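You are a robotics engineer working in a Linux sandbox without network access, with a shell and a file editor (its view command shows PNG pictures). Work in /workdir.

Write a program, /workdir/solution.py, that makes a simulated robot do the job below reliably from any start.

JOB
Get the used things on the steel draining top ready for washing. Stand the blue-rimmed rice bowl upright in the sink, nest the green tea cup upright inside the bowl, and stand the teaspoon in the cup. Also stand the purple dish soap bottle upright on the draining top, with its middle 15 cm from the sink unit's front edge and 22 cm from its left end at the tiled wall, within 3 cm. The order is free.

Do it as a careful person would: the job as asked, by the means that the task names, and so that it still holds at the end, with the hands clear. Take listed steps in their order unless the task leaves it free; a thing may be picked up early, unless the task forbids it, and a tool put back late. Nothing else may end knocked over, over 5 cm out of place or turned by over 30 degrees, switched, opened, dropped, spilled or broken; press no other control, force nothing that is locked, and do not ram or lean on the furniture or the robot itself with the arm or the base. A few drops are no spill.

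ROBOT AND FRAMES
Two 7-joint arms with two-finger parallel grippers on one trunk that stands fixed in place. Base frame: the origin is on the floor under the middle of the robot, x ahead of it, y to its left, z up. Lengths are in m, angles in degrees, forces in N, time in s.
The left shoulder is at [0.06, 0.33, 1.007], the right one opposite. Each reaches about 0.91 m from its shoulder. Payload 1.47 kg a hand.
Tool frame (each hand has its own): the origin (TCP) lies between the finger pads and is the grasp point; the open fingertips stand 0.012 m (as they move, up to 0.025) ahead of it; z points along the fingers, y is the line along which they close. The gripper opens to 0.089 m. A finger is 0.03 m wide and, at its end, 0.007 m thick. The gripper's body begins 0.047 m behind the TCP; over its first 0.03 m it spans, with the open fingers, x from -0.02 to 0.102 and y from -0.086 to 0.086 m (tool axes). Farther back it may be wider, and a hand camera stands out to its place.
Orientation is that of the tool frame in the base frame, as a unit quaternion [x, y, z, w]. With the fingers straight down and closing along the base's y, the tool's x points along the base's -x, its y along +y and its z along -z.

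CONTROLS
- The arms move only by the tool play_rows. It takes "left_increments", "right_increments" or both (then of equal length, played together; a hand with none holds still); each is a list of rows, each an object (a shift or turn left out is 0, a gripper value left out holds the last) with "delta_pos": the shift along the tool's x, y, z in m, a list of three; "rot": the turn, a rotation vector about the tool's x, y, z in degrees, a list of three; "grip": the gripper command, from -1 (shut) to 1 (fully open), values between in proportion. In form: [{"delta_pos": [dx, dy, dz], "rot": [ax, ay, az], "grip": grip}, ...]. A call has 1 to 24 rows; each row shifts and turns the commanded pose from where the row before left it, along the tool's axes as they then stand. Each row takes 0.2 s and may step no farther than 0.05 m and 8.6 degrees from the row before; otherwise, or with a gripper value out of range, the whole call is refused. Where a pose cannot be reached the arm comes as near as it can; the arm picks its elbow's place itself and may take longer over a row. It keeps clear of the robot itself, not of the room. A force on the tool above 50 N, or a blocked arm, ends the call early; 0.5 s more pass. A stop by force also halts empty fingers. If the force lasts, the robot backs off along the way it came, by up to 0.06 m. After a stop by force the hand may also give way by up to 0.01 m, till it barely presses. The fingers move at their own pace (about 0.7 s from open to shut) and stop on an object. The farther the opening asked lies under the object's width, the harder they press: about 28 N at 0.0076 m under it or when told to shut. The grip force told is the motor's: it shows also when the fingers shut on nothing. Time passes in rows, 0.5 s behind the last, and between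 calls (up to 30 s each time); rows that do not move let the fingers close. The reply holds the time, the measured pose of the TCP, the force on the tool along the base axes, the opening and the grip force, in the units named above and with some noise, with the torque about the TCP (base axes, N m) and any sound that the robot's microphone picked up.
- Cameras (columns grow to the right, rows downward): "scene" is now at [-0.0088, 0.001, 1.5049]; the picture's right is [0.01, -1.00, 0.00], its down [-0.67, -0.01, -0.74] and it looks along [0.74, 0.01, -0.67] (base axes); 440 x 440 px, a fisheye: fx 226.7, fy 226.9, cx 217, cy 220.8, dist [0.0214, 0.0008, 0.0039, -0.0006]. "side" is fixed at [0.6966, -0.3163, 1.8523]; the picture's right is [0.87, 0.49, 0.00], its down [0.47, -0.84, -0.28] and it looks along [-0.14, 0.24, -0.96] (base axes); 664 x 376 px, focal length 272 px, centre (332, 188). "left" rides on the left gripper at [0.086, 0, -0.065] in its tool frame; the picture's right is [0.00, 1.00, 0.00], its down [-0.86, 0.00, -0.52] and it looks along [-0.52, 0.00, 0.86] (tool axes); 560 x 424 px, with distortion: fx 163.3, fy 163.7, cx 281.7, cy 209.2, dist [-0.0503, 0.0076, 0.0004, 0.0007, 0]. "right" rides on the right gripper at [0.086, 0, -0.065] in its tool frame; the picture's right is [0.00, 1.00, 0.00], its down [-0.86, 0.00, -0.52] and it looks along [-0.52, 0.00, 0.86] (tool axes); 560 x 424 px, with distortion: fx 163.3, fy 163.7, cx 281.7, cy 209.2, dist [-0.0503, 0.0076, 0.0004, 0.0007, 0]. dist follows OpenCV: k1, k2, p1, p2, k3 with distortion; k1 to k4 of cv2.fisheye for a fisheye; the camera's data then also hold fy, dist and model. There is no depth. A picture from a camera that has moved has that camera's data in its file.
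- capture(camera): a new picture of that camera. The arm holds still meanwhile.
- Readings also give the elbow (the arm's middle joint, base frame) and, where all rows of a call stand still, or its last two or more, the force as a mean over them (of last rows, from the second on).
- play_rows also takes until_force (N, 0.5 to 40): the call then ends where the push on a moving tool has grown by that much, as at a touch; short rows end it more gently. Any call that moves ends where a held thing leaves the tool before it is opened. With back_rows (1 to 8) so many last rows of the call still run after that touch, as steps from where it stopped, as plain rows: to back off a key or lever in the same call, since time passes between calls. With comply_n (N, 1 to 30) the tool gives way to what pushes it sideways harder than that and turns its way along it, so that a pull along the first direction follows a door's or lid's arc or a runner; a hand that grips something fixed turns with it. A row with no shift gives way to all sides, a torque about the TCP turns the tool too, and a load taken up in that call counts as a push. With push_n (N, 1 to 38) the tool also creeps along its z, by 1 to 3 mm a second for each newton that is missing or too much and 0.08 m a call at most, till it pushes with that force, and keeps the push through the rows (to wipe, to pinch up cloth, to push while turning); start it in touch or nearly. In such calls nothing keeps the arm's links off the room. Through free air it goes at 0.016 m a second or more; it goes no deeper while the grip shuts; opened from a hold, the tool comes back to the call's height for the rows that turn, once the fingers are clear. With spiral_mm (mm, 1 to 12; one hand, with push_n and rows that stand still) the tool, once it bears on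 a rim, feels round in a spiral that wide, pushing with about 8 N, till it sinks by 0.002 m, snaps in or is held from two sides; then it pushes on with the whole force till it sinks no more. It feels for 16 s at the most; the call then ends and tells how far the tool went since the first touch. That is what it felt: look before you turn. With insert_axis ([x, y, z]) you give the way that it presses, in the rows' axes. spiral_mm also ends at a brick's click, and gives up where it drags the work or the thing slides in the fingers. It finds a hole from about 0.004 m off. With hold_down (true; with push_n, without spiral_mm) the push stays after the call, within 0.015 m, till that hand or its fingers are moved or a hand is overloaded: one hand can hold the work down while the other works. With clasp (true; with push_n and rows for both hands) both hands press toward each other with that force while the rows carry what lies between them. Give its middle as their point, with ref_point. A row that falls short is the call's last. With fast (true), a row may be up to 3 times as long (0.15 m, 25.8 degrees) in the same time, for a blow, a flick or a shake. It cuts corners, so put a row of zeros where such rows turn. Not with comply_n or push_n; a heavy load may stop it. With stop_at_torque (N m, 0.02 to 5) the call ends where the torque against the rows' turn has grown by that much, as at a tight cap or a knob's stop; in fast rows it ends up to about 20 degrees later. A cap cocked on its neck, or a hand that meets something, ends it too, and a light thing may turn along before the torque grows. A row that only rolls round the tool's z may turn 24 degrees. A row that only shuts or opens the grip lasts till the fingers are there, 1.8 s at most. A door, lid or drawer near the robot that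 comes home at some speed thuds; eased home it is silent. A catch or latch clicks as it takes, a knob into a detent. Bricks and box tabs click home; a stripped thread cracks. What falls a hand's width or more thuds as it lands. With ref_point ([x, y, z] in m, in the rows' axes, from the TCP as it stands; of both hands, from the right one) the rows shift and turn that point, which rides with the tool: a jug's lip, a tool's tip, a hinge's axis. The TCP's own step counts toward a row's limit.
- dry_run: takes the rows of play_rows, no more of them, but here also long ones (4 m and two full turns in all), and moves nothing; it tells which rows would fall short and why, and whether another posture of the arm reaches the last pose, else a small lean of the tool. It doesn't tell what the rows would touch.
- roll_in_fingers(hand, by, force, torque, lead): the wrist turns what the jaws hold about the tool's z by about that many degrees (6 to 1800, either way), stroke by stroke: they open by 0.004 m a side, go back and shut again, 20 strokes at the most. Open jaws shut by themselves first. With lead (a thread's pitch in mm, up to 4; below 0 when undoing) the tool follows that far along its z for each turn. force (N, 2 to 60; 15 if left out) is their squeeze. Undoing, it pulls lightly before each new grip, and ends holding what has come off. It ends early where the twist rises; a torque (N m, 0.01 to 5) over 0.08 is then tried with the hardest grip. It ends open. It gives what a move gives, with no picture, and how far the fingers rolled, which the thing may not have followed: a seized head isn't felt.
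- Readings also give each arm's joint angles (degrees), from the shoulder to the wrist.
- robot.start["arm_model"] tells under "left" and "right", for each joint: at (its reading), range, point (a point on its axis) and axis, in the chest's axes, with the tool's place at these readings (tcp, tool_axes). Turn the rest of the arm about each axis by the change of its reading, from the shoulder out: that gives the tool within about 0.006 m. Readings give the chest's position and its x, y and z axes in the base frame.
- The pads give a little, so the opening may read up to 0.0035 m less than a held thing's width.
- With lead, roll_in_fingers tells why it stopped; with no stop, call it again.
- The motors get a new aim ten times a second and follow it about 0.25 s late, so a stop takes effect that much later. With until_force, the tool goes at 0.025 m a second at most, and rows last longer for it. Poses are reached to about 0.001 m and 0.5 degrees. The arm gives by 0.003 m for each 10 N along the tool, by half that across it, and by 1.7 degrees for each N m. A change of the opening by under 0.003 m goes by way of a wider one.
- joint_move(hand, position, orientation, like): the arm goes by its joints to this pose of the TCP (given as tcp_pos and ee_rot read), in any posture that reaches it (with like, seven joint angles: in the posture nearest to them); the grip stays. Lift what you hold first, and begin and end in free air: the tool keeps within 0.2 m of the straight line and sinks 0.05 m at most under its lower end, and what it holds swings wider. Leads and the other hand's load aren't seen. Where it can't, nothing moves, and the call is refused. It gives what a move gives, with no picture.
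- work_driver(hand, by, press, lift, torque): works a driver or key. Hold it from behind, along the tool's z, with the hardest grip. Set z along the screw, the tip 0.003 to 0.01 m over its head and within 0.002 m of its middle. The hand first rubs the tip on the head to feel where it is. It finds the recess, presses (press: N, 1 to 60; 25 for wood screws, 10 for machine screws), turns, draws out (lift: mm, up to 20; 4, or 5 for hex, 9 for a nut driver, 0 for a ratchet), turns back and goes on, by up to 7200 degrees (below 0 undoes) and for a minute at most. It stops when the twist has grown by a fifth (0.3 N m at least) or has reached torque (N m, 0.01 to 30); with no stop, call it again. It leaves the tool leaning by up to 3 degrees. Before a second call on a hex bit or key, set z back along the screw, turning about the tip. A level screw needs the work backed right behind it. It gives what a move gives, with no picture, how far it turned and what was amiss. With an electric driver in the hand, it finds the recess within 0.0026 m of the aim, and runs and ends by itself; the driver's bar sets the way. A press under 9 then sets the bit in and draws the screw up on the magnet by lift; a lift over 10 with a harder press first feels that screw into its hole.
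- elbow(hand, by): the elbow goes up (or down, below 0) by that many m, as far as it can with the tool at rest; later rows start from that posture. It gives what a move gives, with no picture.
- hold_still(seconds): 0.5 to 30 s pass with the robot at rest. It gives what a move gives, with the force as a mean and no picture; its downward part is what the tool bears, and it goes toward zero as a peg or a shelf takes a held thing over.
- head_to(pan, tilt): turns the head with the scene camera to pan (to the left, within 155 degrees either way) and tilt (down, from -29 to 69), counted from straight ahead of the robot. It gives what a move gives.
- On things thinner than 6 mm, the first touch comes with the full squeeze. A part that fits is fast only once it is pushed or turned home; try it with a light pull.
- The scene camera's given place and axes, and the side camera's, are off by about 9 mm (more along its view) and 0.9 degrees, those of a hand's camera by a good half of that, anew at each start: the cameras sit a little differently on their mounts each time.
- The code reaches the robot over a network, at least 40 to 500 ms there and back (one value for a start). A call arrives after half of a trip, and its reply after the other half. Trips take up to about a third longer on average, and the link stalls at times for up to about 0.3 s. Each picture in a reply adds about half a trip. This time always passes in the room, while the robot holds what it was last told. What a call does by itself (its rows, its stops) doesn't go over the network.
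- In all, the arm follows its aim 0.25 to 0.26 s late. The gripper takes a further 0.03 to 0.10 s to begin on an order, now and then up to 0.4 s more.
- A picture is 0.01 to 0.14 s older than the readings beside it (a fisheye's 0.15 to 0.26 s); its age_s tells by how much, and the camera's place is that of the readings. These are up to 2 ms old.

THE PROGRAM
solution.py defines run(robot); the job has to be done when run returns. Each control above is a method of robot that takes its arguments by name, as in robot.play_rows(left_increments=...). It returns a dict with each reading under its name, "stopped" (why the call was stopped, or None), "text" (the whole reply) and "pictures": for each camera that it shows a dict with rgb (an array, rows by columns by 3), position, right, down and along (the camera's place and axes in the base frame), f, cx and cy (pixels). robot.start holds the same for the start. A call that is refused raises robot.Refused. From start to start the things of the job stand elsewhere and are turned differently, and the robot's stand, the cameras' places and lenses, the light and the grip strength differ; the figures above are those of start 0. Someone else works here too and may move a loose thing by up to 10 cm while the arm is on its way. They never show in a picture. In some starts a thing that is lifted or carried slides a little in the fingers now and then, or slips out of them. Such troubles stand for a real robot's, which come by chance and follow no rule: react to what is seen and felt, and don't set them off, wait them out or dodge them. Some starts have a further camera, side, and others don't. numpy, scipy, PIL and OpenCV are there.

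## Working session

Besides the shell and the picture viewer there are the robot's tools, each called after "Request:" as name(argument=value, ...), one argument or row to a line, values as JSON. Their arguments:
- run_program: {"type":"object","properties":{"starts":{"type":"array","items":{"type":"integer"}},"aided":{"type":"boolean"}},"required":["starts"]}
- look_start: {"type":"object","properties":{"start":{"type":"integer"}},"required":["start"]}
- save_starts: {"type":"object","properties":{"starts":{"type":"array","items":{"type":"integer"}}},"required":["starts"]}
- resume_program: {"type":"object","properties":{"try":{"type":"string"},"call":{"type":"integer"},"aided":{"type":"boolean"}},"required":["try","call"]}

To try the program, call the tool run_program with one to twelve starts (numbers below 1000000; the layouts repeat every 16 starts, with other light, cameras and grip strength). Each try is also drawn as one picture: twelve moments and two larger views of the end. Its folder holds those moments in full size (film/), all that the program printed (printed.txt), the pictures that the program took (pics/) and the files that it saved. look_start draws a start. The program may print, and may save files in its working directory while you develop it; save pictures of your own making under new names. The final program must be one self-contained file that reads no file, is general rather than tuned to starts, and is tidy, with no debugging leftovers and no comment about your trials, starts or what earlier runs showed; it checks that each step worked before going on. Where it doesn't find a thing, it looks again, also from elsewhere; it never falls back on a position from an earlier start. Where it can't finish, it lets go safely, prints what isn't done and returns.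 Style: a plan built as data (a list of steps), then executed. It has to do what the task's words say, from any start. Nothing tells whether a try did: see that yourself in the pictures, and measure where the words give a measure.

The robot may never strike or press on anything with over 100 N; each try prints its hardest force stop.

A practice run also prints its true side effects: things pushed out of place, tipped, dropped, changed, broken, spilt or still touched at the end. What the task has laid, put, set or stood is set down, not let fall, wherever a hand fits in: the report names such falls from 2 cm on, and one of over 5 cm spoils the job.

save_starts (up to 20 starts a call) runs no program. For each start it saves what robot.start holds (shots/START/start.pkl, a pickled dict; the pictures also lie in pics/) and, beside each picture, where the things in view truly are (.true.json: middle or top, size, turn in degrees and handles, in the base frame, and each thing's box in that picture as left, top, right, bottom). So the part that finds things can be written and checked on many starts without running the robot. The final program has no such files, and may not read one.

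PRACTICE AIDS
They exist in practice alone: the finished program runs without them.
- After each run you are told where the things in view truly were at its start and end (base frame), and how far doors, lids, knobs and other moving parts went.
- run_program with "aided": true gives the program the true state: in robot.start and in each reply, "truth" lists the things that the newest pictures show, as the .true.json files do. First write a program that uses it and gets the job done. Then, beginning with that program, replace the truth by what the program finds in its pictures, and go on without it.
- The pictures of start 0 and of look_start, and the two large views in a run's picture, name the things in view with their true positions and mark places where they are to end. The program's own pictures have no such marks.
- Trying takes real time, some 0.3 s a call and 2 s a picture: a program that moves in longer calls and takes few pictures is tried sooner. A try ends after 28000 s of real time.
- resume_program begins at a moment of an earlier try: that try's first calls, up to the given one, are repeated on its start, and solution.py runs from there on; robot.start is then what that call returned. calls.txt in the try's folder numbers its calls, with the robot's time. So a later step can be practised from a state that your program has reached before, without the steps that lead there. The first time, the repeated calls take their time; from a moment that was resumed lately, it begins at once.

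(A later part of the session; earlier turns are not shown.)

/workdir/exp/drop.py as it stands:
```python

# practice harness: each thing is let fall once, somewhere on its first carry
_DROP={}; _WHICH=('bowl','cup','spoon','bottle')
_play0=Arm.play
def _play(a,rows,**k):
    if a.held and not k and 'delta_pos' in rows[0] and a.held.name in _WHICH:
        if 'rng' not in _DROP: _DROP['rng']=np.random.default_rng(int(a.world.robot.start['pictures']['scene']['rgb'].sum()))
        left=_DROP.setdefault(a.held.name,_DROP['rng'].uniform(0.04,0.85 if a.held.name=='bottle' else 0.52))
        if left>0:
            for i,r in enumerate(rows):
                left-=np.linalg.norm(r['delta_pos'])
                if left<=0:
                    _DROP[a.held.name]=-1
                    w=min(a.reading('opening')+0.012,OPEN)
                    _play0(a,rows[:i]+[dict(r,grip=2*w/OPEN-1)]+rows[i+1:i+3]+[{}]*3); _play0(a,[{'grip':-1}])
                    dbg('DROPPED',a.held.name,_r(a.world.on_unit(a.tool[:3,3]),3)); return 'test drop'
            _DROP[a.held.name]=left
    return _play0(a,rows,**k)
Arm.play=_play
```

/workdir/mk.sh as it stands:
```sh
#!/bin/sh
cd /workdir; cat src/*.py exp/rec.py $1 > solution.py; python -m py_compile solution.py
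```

```bash
cd /workdir; (timeout 560 python exp/offline.py 0 1 2 3 4 5 6 7 > /tmp/a.txt 2>&1 & timeout 560 python exp/offline.py 8 9 10 11 12 13 14 15 > /tmp/b.txt 2>&1; wait); cat /tmp/a.txt /tmp/b.txt | sed 's/\[[-0-9, ]*\]//' | cut -c1-110 | grep -v "^[0-9]* \(bowl\|cup\) .*all [01]\." ; cat /tmp/a.txt /tmp/b.txt | wc -l
```

```text
0 spoon direct inf aside 6.26
0 spoon DRAW [ 0.05   -0.0866] cost 0.30 0.72 h   0 tilt 29 5s
0 spoon direct 4.95 aside 2.43
0 spoon STAGED grip 0.80 w0.008 h  40 tilt 20 all 2.43  -> h -90 tilt 19 route 1.09 lift 0.03 jm 2 11s
0 spoon  grip 0.08 w0.008 h  89 tilt 30 all 1.75  -> h  59 tilt 38 route 1.27 lift 0.03 jm 3 7s
0 bottle direct 3.68 aside 3.82
0 bottle  grip 2.00 w0.026 h 130 tilt 59 all 3.68  -> h-165 tilt 59 route 0.98 lift 0.03 jm 2 9s
1 spoon  grip 0.08 w0.008 h  99 tilt 20 all 1.55  -> h  80 tilt 48 route 1.27 lift 0.03 jm 1 5s
1 bottle  grip 0.37 w0.058 h 117 tilt 45 all 1.90  -> h-150 tilt 45 route 0.97 lift 0.03 jm 2 4s
2 spoon  grip 0.37 w0.008 h  -3 tilt 12 all 2.37  -> h  80 tilt 56 route 1.47 lift 0.03 jm 2 4s
2 bottle direct 3.85 aside 5.66
2 bottle  grip 2.00 w0.026 h -61 tilt 59 all 3.85  -> h  25 tilt 59 route 0.99 lift 0.03 jm 2 8s
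3 spoon direct inf aside inf
3 spoon DRAW [-0.035  -0.0606] cost 0.30 0.86 h   0 tilt 29 0s
3 spoon  grip 0.08 w0.008 h 178 tilt 30 all 2.77  -> h  59 tilt 38 route 1.84 lift 0.03 jm 2 5s
3 bottle direct 4.07 aside 6.64
3 bottle  grip 2.00 w0.026 h  86 tilt 59 all 4.07  -> h-140 tilt 59 route 1.31 lift 0.03 jm 2 34s
4 spoon direct inf aside 2.90
4 spoon STAGED grip 0.95 w0.008 h   0 tilt 19 all 2.90  -> h -90 tilt 19 route 1.27 lift 0.03 jm 1 9s
4 spoon  grip 0.08 w0.008 h  89 tilt 30 all 1.68  -> h  59 tilt 38 route 1.20 lift 0.03 jm 3 7s
4 bottle direct 3.02 aside 3.25
4 bottle  grip 0.27 w0.058 h 101 tilt 59 all 3.02  -> h-150 tilt 59 route 1.54 lift 0.03 jm 2 10s
5 spoon  grip 0.37 w0.008 h  -3 tilt 12 all 2.18  -> h  59 tilt 56 route 1.36 lift 0.03 jm 1 6s
5 bottle  grip 0.37 w0.058 h -90 tilt 45 all 2.89  -> h  29 tilt 45 route 1.35 lift 0.03 jm 3 6s
6 spoon  grip 0.37 w0.008 h  19 tilt 12 all 2.39  -> h  80 tilt 56 route 1.46 lift 0.03 jm 1 5s
6 bottle  grip 0.27 w0.040 h -55 tilt 59 all 2.57  -> h  20 tilt 59 route 1.18 lift 0.03 jm 3 6s
7 spoon direct inf aside 2.60
7 spoon STAGED grip 0.75 w0.008 h -89 tilt 20 all 2.60  -> h  59 tilt 19 route 1.23 lift 0.03 jm 2 11s
7 spoon  grip 0.08 w0.008 h  59 tilt 30 all 1.56  -> h  59 tilt 38 route 1.21 lift 0.03 jm 1 6s
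7 bottle direct 3.09 aside 4.77
7 bottle  grip 0.37 w0.040 h  86 tilt 45 all 3.09  -> h-160 tilt 45 route 1.30 lift 0.10 jm 2 16s
8 spoon  grip 0.23 w0.008 h 132 tilt 30 all 1.82  -> h  80 tilt 38 route 1.29 lift 0.03 jm 2 8s
8 bottle  grip 0.00 w0.058 h 142 tilt 59 all 1.75  -> h-170 tilt 59 route 1.02 lift 0.03 jm 2 5s
9 spoon direct 5.18 aside 2.55
9 spoon STAGED grip 0.22 w0.008 h -17 tilt 12 all 2.55  -> h  89 tilt 11 route 1.37 lift 0.03 jm 2 12s
9 spoon  grip 0.08 w0.008 h  89 tilt 30 all 1.62  -> h  80 tilt 38 route 1.24 lift 0.03 jm 1 6s
9 bottle direct 3.50 aside 4.10
9 bottle  grip 2.00 w0.026 h -53 tilt 59 all 3.50  -> h  19 tilt 59 route 0.85 lift 0.03 jm 3 8s
10 spoon direct inf aside 2.88
10 spoon STAGED grip 0.90 w0.008 h -88 tilt 20 all 2.88  -> h  89 tilt 19 route 1.10 lift 0.03 jm 3 6s
10 spoon  grip 0.08 w0.008 h  89 tilt 20 all 1.57  -> h  59 tilt 48 route 1.28 lift 0.03 jm 1 7s
10 bottle direct 3.75 aside 7.19
10 bottle  grip 0.27 w0.058 h -76 tilt 59 all 3.75  -> h  30 tilt 59 route 1.76 lift 0.10 jm 3 21s
11 spoon direct inf aside 2.80
11 spoon STAGED grip 0.90 w0.008 h -98 tilt 20 all 2.80  -> h  59 tilt 19 route 1.26 lift 0.03 jm 2 12s
11 spoon  grip 0.08 w0.008 h  59 tilt 20 all 1.59  -> h  59 tilt 48 route 1.26 lift 0.03 jm 1 7s
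11 bottle direct 3.42 aside 5.08
11 bottle  grip 2.00 w0.026 h 129 tilt 59 all 3.42  -> h-160 tilt 59 route 0.88 lift 0.03 jm 2 16s
12 spoon  grip 0.23 w0.008 h -17 tilt 20 all 2.27  -> h  59 tilt 48 route 1.38 lift 0.03 jm 2 6s
12 bottle direct 3.72 aside 4.72
12 bottle  grip 2.10 w0.026 h -52 tilt 45 all 3.72  -> h  30 tilt 45 route 1.12 lift 0.03 jm 3 10s
13 spoon  grip 0.33 w0.008 h 139 tilt 45 all 1.94  -> h  80 tilt 23 route 1.26 lift 0.03 jm 2 7s
13 bottle direct 3.96 aside 5.58
13 bottle  grip 2.00 w0.026 h -68 tilt 59 all 3.96  -> h  25 tilt 59 route 1.24 lift 0.03 jm 3 19s
14 spoon direct inf aside 2.50
14 spoon STAGED grip 0.90 w0.008 h -68 tilt 20 all 2.50  -> h  89 tilt 19 route 1.14 lift 0.03 jm 2 12s
14 spoon  grip 0.08 w0.008 h  89 tilt 20 all 1.59  -> h  59 tilt 48 route 1.26 lift 0.03 jm 1 6s
14 bottle  grip 0.27 w0.058 h -62 tilt 59 all 2.02  -> h   9 tilt 59 route 0.97 lift 0.03 jm 3 6s
15 spoon direct 3.37 aside 2.87
15 spoon DRAW [-0.   -0.07] cost 0.30 0.62 h  20 tilt 30 8s
15 spoon  grip 0.22 w0.008 h 157 tilt 11 all 2.02  -> h  80 tilt 56 route 1.37 lift 0.03 jm 2 6s
15 bottle direct 3.85 aside 6.97
15 bottle  grip 2.00 w0.026 h -84 tilt 59 all 3.85  -> h  19 tilt 59 route 1.07 lift 0.03 jm 3 35s
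95
```

```bash
cd /workdir; ./mk.sh exp/drop.py && echo built
```

```text
built
```

Request:
run_program(
  starts=[5,6,8,17,21,24],
  aided=true,
)

```text
start 5: the program ran to its end; ended at 503 s after 276 calls; force stops 0; side effects: bench cup was dropped, not set down; used bowl was dropped, not set down; used rice bowl was let fall 17 cm into its place; picture: runs/025_start5/film.png
truly, at the start (base frame, m): used rice bowl middle [0.413, 0.213, 0.831], turned 153.0 degrees; sink bowl top [0.54, -0.146, 0.64], turned -90.0 degrees; tea cup middle [0.557, 0.181, 0.839], turned -175.0 degrees; teaspoon middle [0.578, 0.281, 0.802], turned -3.0 degrees; dish soap bottle middle [0.691, -0.459, 0.894], turned 0.0 degrees; draining top top [0.5, 0.32, 0.8], turned -90.0 degrees; heater outlet lever middle [0.602, -0.124, 0.94], turned to 0.0 degrees (shut 0.0, open 70.0); heater outlet hose middle [0.661, -0.022, 0.988], turned to 0.0 degrees (shut 0.0, open 40.0); heater ignition button middle [0.688, 0.05, 1.093], slid to -0.0 (shut 0.0, open 0.005); heater temperature dial middle [0.703, 0.05, 1.093], turned to 100.0 degrees (shut 0.0, open 200.0); heater battery drawer middle [0.779, 0.225, 1.076], slid to 0.0 (shut 0.0, open 0.085); net sponge middle [0.464, -0.472, 1.163], turned -85.0 degrees; heater capacity slider middle [0.732, 0.083, 1.018], slid to 0.032 (shut 0.0, open 0.032); cold tap spout middle [0.721, -0.235, 0.922], turned to 0.0 degrees (shut 0.0, open 100.0); heater gas cock middle [0.75, 0.42, 1.007], turned to 90.0 degrees (shut 0.0, open 90.0); heater water valve middle [0.795, -0.131, 1.049], turned to 180.0 degrees (shut 0.0, open 180.0)
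truly, at the end (base frame, m): used rice bowl middle [0.456, -0.101, 0.671], turned 134.0 degrees; sink bowl top [0.54, -0.146, 0.64], turned -90.0 degrees; tea cup middle [0.455, -0.102, 0.687], turned -155.0 degrees; teaspoon middle [0.449, -0.116, 0.706], turned 70.0 degrees; dish soap bottle middle [0.448, 0.271, 0.894], turned 79.0 degrees; draining top top [0.5, 0.32, 0.8], turned -90.0 degrees; net sponge middle [0.464, -0.472, 1.163], turned -85.0 degrees
truly, parts that move: heater outlet lever turns from 0 (shut) to 70 (open) degrees: 0 at the start, 0 to 0 on the way, 0 at the end; heater outlet hose turns from 0 (shut) to 40 (open) degrees: 0 at the start, 0 to 0 on the way, 0 at the end; heater ignition button slides from 0 (shut) to 5 (open) mm: -0 at the start, -0 to -0 on the way, -0 at the end; heater temperature dial turns from 0 (shut) to 200 (open) degrees: 100 at the start, 100 to 100 on the way, 100 at the end; heater battery drawer slides from 0 (shut) to 85 (open) mm: 0 at the start, 0 to 0 on the way, 0 at the end; heater capacity slider slides from 0 (shut) to 32 (open) mm: 32 at the start, 32 to 32 on the way, 32 at the end; cold tap spout turns from 0 (shut) to 100 (open) degrees: 0 at the start, 0 to 0 on the way, 0 at the end; heater gas cock turns from 0 (shut) to 90 (open) degrees: 90 at the start, 90 to 90 on the way, 90 at the end
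stand the bowl in the sink: the left arm did not arrive: test drop
nest the cup in the bowl: the left arm did not arrive: test drop
stand the spoon in the cup: the left arm did not arrive: test drop
stand the soap on the draining top: the right arm did not arrive: test drop
Done: stand the bowl in the sink
Done: nest the cup in the bowl
Done: stand the spoon in the cup
Done: stand the soap on the draining top

start 6: the program ran to its end; ended at 2658 s after 959 calls; force stops 0; side effects: bench cup was dropped, not set down; bench spoon was dropped, not set down; picture: runs/025_start6/film.png
truly, at the start (base frame, m): used rice bowl middle [0.418, 0.184, 0.831], turned -87.0 degrees; sink bowl top [0.59, -0.146, 0.64], turned -90.0 degrees; tea cup middle [0.578, 0.197, 0.839], turned 66.0 degrees; teaspoon middle [0.438, 0.298, 0.802], turned 19.0 degrees; dish soap bottle middle [0.784, -0.461, 0.894], turned -55.0 degrees; draining top top [0.55, 0.32, 0.8], turned -90.0 degrees; heater outlet lever middle [0.652, -0.124, 0.94], turned to 0.0 degrees (shut 0.0, open 70.0); heater ignition button middle [0.738, 0.05, 1.093], slid to -0.0 (shut 0.0, open 0.005); heater outlet hose middle [0.711, -0.022, 0.988], turned to 0.0 degrees (shut 0.0, open 40.0); heater temperature dial middle [0.753, 0.05, 1.093], turned to 100.0 degrees (shut 0.0, open 200.0); net sponge middle [0.514, -0.472, 1.163], turned -85.0 degrees
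truly, at the end (base frame, m): used rice bowl middle [0.515, -0.103, 0.671], turned -44.0 degrees; sink bowl top [0.59, -0.146, 0.64], turned -90.0 degrees; tea cup middle [0.515, -0.105, 0.687], turned 88.0 degrees; teaspoon middle [0.501, -0.142, 0.643], turned 135.0 degrees; dish soap bottle middle [0.492, 0.27, 0.894], turned 121.0 degrees; draining top top [0.55, 0.32, 0.8], turned -90.0 degrees; net sponge middle [0.514, -0.472, 1.163], turned -85.0 degrees
truly, parts that move: heater outlet lever turns from 0 (shut) to 70 (open) degrees: 0 at the start, 0 to 0 on the way, 0 at the end; heater ignition button slides from 0 (shut) to 5 (open) mm: -0 at the start, -0 to -0 on the way, -0 at the end; heater outlet hose turns from 0 (shut) to 40 (open) degrees: 0 at the start, 0 to 0 on the way, 0 at the end; heater temperature dial turns from 0 (shut) to 200 (open) degrees: 100 at the start, 100 to 100 on the way, 100 at the end; cold tap spout turns from 0 (shut) to 100 (open) degrees: 0 at the start, 0 to 0 on the way, 0 at the end; heater water valve turns from 0 (shut) to 180 (open) degrees: 180 at the start, 180 to 180 on the way, 180 at the end; cold tap handle turns from 0 (shut) to 150 (open) degrees: 0 at the start, 0 to 0 on the way, 0 at the end; heater capacity slider slides from 0 (shut) to 32 (open) mm: 32 at the start, 32 to 32 on the way, 32 at the end
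stand the bowl in the sink: the left arm did not arrive: test drop
nest the cup in the bowl: the left arm did not arrive: test drop
nest the cup in the bowl: the left arm did not arrive: stopped in row 1 (left hand): the held thing left the tool; the commanded pose is now the measured one
stand the spoon in the cup: the left arm did not arrive: test drop
stand the spoon in the cup: the spoon is nowhere to be seen
stand the spoon in the cup: the spoon is nowhere to be seen
stand the spoon in the cup: the spoon is nowhere to be seen
stand the spoon in the cup: the spoon is nowhere to be seen
stand the spoon in the cup: the spoon is nowhere to be seen
stand the spoon in the cup: the spoon is nowhere to be seen
stand the spoon in the cup: the spoon is nowhere to be seen
stand the spoon in the cup: the spoon is nowhere to be seen
stand the spoon in the cup: the spoon is nowhere to be seen
stand the spoon in the cup: the spoon is nowhere to be seen
stand the soap on the draining top: the right arm did not arrive: test drop
stand the soap on the draining top: the fingers did not get hold of the bottle
stand the soap on the draining top: the right arm has no room to go on
stand the soap on the draining top: the right arm has no room to go on
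stand the soap on the draining top: the right arm has no room to go on
stand the soap on the draining top: the right arm has no room to go on
stand the soap on the draining top: the right arm has no room to go on
stand the soap on the draining top: the right arm has no room to go on
stand the soap on the draining top: the right arm has no room to go on
stand the soap on the draining top: the right arm has no room to go on
stand the spoon in the cup: the spoon is nowhere to be seen
stand the spoon in the cup: the spoon is nowhere to be seen
stand the spoon in the cup: the spoon is nowhere to be seen
stand the spoon in the cup: the spoon is nowhere to be seen
stand the spoon in the cup: the spoon is nowhere to be seen
stand the spoon in the cup: the spoon is nowhere to be seen
stand the spoon in the cup: the spoon is nowhere to be seen
stand the spoon in the cup: the spoon is nowhere to be seen
stand the spoon in the cup: the spoon is nowhere to be seen
stand the spoon in the cup: the spoon is nowhere to be seen
stand the spoon in the cup: the spoon is nowhere to be seen
Done: stand the bowl in the sink
Done: nest the cup in the bowl
Not done: stand the spoon in the cup
Done: stand the soap on the draining top

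start 8: the program ran to its end; ended at 661 s after 314 calls; force stops 0; side effects: bench cup was dropped, not set down; bench spoon was dropped, not set down; dish soap was dropped, not set down; picture: runs/025_start8/film.png
truly, at the start (base frame, m): used rice bowl middle [0.435, 0.21, 0.831], turned -119.0 degrees; sink bowl top [0.59, -0.146, 0.64], turned -90.0 degrees; tea cup middle [0.642, 0.27, 0.839], turned 104.0 degrees; teaspoon middle [0.441, 0.387, 0.802], turned 132.0 degrees; dish soap bottle middle [0.795, -0.438, 0.894], turned -128.0 degrees; draining top top [0.55, 0.32, 0.8], turned -90.0 degrees; heater outlet lever middle [0.652, -0.124, 0.94], turned to 0.0 degrees (shut 0.0, open 70.0); heater outlet hose middle [0.711, -0.022, 0.988], turned to 0.0 degrees (shut 0.0, open 40.0); heater ignition button middle [0.738, 0.05, 1.093], slid to -0.0 (shut 0.0, open 0.005); heater temperature dial middle [0.753, 0.05, 1.093], turned to 100.0 degrees (shut 0.0, open 200.0); net sponge middle [0.514, -0.472, 1.163], turned -85.0 degrees
truly, at the end (base frame, m): used rice bowl middle [0.518, -0.1, 0.671], turned -160.0 degrees; sink bowl top [0.59, -0.146, 0.64], turned -90.0 degrees; tea cup middle [0.518, -0.099, 0.687], turned -170.0 degrees; teaspoon middle [0.514, -0.114, 0.706], turned 72.0 degrees; dish soap bottle middle [0.501, 0.272, 0.894], turned -4.0 degrees; draining top top [0.55, 0.32, 0.8], turned -90.0 degrees; net sponge middle [0.514, -0.472, 1.163], turned -85.0 degrees
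truly, parts that move: heater outlet lever turns from 0 (shut) to 70 (open) degrees: 0 at the start, 0 to 0 on the way, 0 at the end; heater outlet hose turns from 0 (shut) to 40 (open) degrees: 0 at the start, 0 to 0 on the way, 0 at the end; heater ignition button slides from 0 (shut) to 5 (open) mm: -0 at the start, -0 to -0 on the way, -0 at the end; heater temperature dial turns from 0 (shut) to 200 (open) degrees: 100 at the start, 100 to 100 on the way, 100 at the end; cold tap spout turns from 0 (shut) to 100 (open) degrees: 0 at the start, 0 to 0 on the way, 0 at the end; heater capacity slider slides from 0 (shut) to 32 (open) mm: 32 at the start, 32 to 32 on the way, 32 at the end; heater water valve turns from 0 (shut) to 180 (open) degrees: 180 at the start, 180 to 180 on the way, 180 at the end; cold tap handle turns from 0 (shut) to 150 (open) degrees: 0 at the start, 0 to 0 on the way, 0 at the end
nest the cup in the bowl: the left arm did not arrive: test drop
stand the spoon in the cup: the left arm did not arrive: test drop
stand the soap on the draining top: the right arm did not arrive: test drop
stand the soap on the draining top: the bottle has slid in the fingers
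Done: stand the bowl in the sink
Done: nest the cup in the bowl
Done: stand the spoon in the cup
Done: stand the soap on the draining top

start 17: the program ran to its end; ended at 593 s after 298 calls; force stops 0; side effects: none; picture: runs/025_start17/film.png
truly, at the start (base frame, m): used rice bowl middle [0.413, 0.303, 0.831], turned 9.0 degrees; sink bowl top [0.59, -0.146, 0.64], turned -90.0 degrees; tea cup middle [0.676, 0.271, 0.839], turned -70.0 degrees; teaspoon middle [0.577, 0.265, 0.802], turned 99.0 degrees; dish soap bottle middle [0.749, -0.453, 0.894], turned -152.0 degrees; draining top top [0.55, 0.32, 0.8], turned -90.0 degrees; heater gas cock middle [0.8, 0.42, 1.007], turned to 90.0 degrees (shut 0.0, open 90.0); heater battery drawer middle [0.829, 0.225, 1.076], slid to 0.0 (shut 0.0, open 0.085); microfibre cloth middle [0.723, 0.334, 1.404], its own corners [[0.651, 0.297, 1.324], [0.791, 0.356, 1.332], [0.79, 0.372, 1.337], [0.644, 0.318, 1.341]], 9% lying open; microfibre cloth middle [0.722, 0.334, 1.408], its own corners [[0.666, 0.276, 1.33], [0.79, 0.352, 1.329], [0.78, 0.376, 1.332], [0.644, 0.338, 1.34]], 15% lying open; heater ignition button middle [0.738, 0.05, 1.093], slid to -0.0 (shut 0.0, open 0.005); spare gas cock middle [0.8, 0.332, 0.897], turned to 0.0 degrees (shut 0.0, open 90.0); heater temperature dial middle [0.753, 0.05, 1.093], turned to 100.0 degrees (shut 0.0, open 200.0); heater outlet lever middle [0.652, -0.124, 0.94], turned to 0.0 degrees (shut 0.0, open 70.0); drain lid middle [0.733, 0.418, 0.813], turned -65.0 degrees; heater capacity slider middle [0.782, 0.083, 1.018], slid to 0.032 (shut 0.0, open 0.032)
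truly, at the end (base frame, m): used rice bowl middle [0.517, -0.101, 0.671], turned 143.0 degrees; sink bowl top [0.59, -0.146, 0.64], turned -90.0 degrees; tea cup middle [0.517, -0.099, 0.687], turned -81.0 degrees; teaspoon middle [0.515, -0.114, 0.706], turned 82.0 degrees; dish soap bottle middle [0.496, 0.27, 0.894], turned 141.0 degrees; draining top top [0.55, 0.32, 0.8], turned -90.0 degrees; net sponge middle [0.514, -0.472, 1.163], turned -85.0 degrees
truly, parts that move: heater gas cock turns from 0 (shut) to 90 (open) degrees: 90 at the start, 90 to 90 on the way, 90 at the end; heater battery drawer slides from 0 (shut) to 85 (open) mm: 0 at the start, 0 to 0 on the way, 0 at the end; heater ignition button slides from 0 (shut) to 5 (open) mm: -0 at the start, -0 to -0 on the way, -0 at the end; spare gas cock turns from 0 (shut) to 90 (open) degrees: 0 at the start, 0 to 0 on the way, 0 at the end; heater temperature dial turns from 0 (shut) to 200 (open) degrees: 100 at the start, 100 to 100 on the way, 100 at the end; heater outlet lever turns from 0 (shut) to 70 (open) degrees: 0 at the start, 0 to 0 on the way, 0 at the end; heater capacity slider slides from 0 (shut) to 32 (open) mm: 32 at the start, 32 to 32 on the way, 32 at the end; cold tap spout turns from 0 (shut) to 100 (open) degrees: 0 at the start, 0 to 0 on the way, 0 at the end
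stand the bowl in the sink: the left arm did not arrive: test drop
nest the cup in the bowl: the left arm did not arrive: test drop
stand the soap on the draining top: the right arm did not arrive: test drop
Done: stand the bowl in the sink
Done: nest the cup in the bowl
Done: stand the spoon in the cup
Done: stand the soap on the draining top

start 21: the program ran to its end; ended at 569 s after 272 calls; force stops 0; side effects: none; picture: runs/025_start21/film.png
truly, at the start (base frame, m): used rice bowl middle [0.413, 0.213, 0.831], turned 153.0 degrees; sink bowl top [0.54, -0.146, 0.64], turned -90.0 degrees; tea cup middle [0.557, 0.181, 0.839], turned -175.0 degrees; teaspoon middle [0.578, 0.281, 0.802], turned -3.0 degrees; dish soap bottle middle [0.691, -0.459, 0.894], turned 0.0 degrees; draining top top [0.5, 0.32, 0.8], turned -90.0 degrees; heater ignition button middle [0.688, 0.05, 1.093], slid to -0.0 (shut 0.0, open 0.005); heater temperature dial middle [0.703, 0.05, 1.093], turned to 100.0 degrees (shut 0.0, open 200.0); heater capacity slider middle [0.732, 0.083, 1.018], slid to 0.032 (shut 0.0, open 0.032); heater outlet lever middle [0.602, -0.124, 0.94], turned to 0.0 degrees (shut 0.0, open 70.0); heater outlet hose middle [0.661, -0.022, 0.988], turned to 0.0 degrees (shut 0.0, open 40.0); heater battery drawer middle [0.779, 0.225, 1.076], slid to 0.0 (shut 0.0, open 0.085); heater gas cock middle [0.75, 0.42, 1.007], turned to 90.0 degrees (shut 0.0, open 90.0); spare gas cock middle [0.75, 0.332, 0.897], turned to 0.0 degrees (shut 0.0, open 90.0); microfibre cloth middle [0.673, 0.334, 1.404], its own corners [[0.601, 0.297, 1.324], [0.741, 0.356, 1.332], [0.74, 0.372, 1.337], [0.594, 0.318, 1.341]], 9% lying open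; microfibre cloth middle [0.672, 0.334, 1.408], its own corners [[0.616, 0.276, 1.33], [0.74, 0.352, 1.329], [0.73, 0.376, 1.332], [0.594, 0.338, 1.34]], 15% lying open
truly, at the end (base frame, m): used rice bowl middle [0.465, -0.101, 0.671], turned 165.0 degrees; sink bowl top [0.54, -0.146, 0.64], turned -90.0 degrees; tea cup middle [0.465, -0.102, 0.687], turned -156.0 degrees; teaspoon middle [0.465, -0.124, 0.711], turned 84.0 degrees; dish soap bottle middle [0.449, 0.27, 0.894], turned 120.0 degrees; draining top top [0.5, 0.32, 0.8], turned -90.0 degrees; net sponge middle [0.464, -0.472, 1.163], turned -85.0 degrees
truly, parts that move: heater ignition button slides from 0 (shut) to 5 (open) mm: -0 at the start, -0 to -0 on the way, -0 at the end; heater temperature dial turns from 0 (shut) to 200 (open) degrees: 100 at the start, 100 to 100 on the way, 100 at the end; heater capacity slider slides from 0 (shut) to 32 (open) mm: 32 at the start, 32 to 32 on the way, 32 at the end; heater outlet lever turns from 0 (shut) to 70 (open) degrees: 0 at the start, 0 to 0 on the way, 0 at the end; heater outlet hose turns from 0 (shut) to 40 (open) degrees: 0 at the start, 0 to 0 on the way, 0 at the end; heater battery drawer slides from 0 (shut) to 85 (open) mm: 0 at the start, 0 to 0 on the way, 0 at the end; heater gas cock turns from 0 (shut) to 90 (open) degrees: 90 at the start, 90 to 90 on the way, 90 at the end; spare gas cock turns from 0 (shut) to 90 (open) degrees: 0 at the start, 0 to 0 on the way, 0 at the end
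stand the bowl in the sink: the left arm did not arrive: test drop
stand the spoon in the cup: the left arm did not arrive: test drop
stand the soap on the draining top: the right arm did not arrive: test drop
stand the soap on the draining top: the bottle has slid in the fingers
Done: stand the bowl in the sink
Done: nest the cup in the bowl
Done: stand the spoon in the cup
Done: stand the soap on the draining top

start 24: the program ran to its end; ended at 662 s after 288 calls; force stops 0; side effects: none; picture: runs/025_start24/film.png
truly, at the start (base frame, m): used rice bowl middle [0.435, 0.21, 0.831], turned -119.0 degrees; sink bowl top [0.59, -0.146, 0.64], turned -90.0 degrees; tea cup middle [0.642, 0.27, 0.839], turned 104.0 degrees; teaspoon middle [0.441, 0.387, 0.802], turned 132.0 degrees; dish soap bottle middle [0.795, -0.438, 0.894], turned -128.0 degrees; draining top top [0.55, 0.32, 0.8], turned -90.0 degrees; heater outlet lever middle [0.652, -0.124, 0.94], turned to 0.0 degrees (shut 0.0, open 70.0); heater outlet hose middle [0.711, -0.022, 0.988], turned to 0.0 degrees (shut 0.0, open 40.0); heater ignition button middle [0.738, 0.05, 1.093], slid to -0.0 (shut 0.0, open 0.005); heater temperature dial middle [0.753, 0.05, 1.093], turned to 100.0 degrees (shut 0.0, open 200.0); heater capacity slider middle [0.782, 0.083, 1.018], slid to 0.032 (shut 0.0, open 0.032); net sponge middle [0.514, -0.472, 1.163], turned -85.0 degrees
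truly, at the end (base frame, m): used rice bowl middle [0.519, -0.103, 0.671], turned -90.0 degrees; sink bowl top [0.59, -0.146, 0.64], turned -90.0 degrees; tea cup middle [0.519, -0.105, 0.687], turned 66.0 degrees; teaspoon middle [0.512, -0.125, 0.711], turned 74.0 degrees; dish soap bottle middle [0.503, 0.269, 0.894], turned 33.0 degrees; draining top top [0.55, 0.32, 0.8], turned -90.0 degrees; net sponge middle [0.514, -0.472, 1.163], turned -85.0 degrees
truly, parts that move: heater outlet lever turns from 0 (shut) to 70 (open) degrees: 0 at the start, 0 to 0 on the way, 0 at the end; heater outlet hose turns from 0 (shut) to 40 (open) degrees: 0 at the start, 0 to 0 on the way, 0 at the end; heater ignition button slides from 0 (shut) to 5 (open) mm: -0 at the start, -0 to -0 on the way, -0 at the end; heater temperature dial turns from 0 (shut) to 200 (open) degrees: 100 at the start, 100 to 100 on the way, 100 at the end; heater capacity slider slides from 0 (shut) to 32 (open) mm: 32 at the start, 32 to 32 on the way, 32 at the end; cold tap spout turns from 0 (shut) to 100 (open) degrees: 0 at the start, 0 to 0 on the way, 0 at the end; heater water valve turns from 0 (shut) to 180 (open) degrees: 180 at the start, 180 to 180 on the way, 180 at the end; cold tap handle turns from 0 (shut) to 150 (open) degrees: 0 at the start, 0 to 0 on the way, 0 at the end
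stand the bowl in the sink: the bowl is not where it was
stand the bowl in the sink: the left arm did not arrive: test drop
nest the cup in the bowl: the left arm did not arrive: test drop
stand the spoon in the cup: the left arm did not arrive: test drop
stand the soap on the draining top: the right arm did not arrive: test drop
Done: stand the bowl in the sink
Done: nest the cup in the bowl
Done: stand the spoon in the cup
Done: stand the soap on the draining top
```

```bash
cd /workdir && ls && wc -l src/*.py && md5sum final_v13.py solution.py && ls runs 2>/dev/null | tail -5
```

```text
__pycache__
cal6.pkl
caps.txt
carve.py
carve2.py
dev.py
exp
final.sh
final_v13.py
hullview.py
kin.py
mk.sh
pics
runs
shots
show.sh
solution.py
src
src_v10
src_v11
src_v12
src_v13
src_v14a
src_v8
src_v9
start0
tools.py
   151 src/10_geometry.py
    62 src/20_room.py
   115 src/25_things.py
   127 src/30_arm.py
    94 src/40_view.py
   313 src/45_finding.py
   283 src/50_motion.py
   269 src/60_world.py
   341 src/70_handling.py
   227 src/80_plan.py
  1982 total
f8046f946c82c2c04de2f959a168565f  final_v13.py
2a5c1406a1d88b9c71bbee1a952bf961  solution.py
025_start21
025_start24
025_start5
025_start6
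025_start8
```

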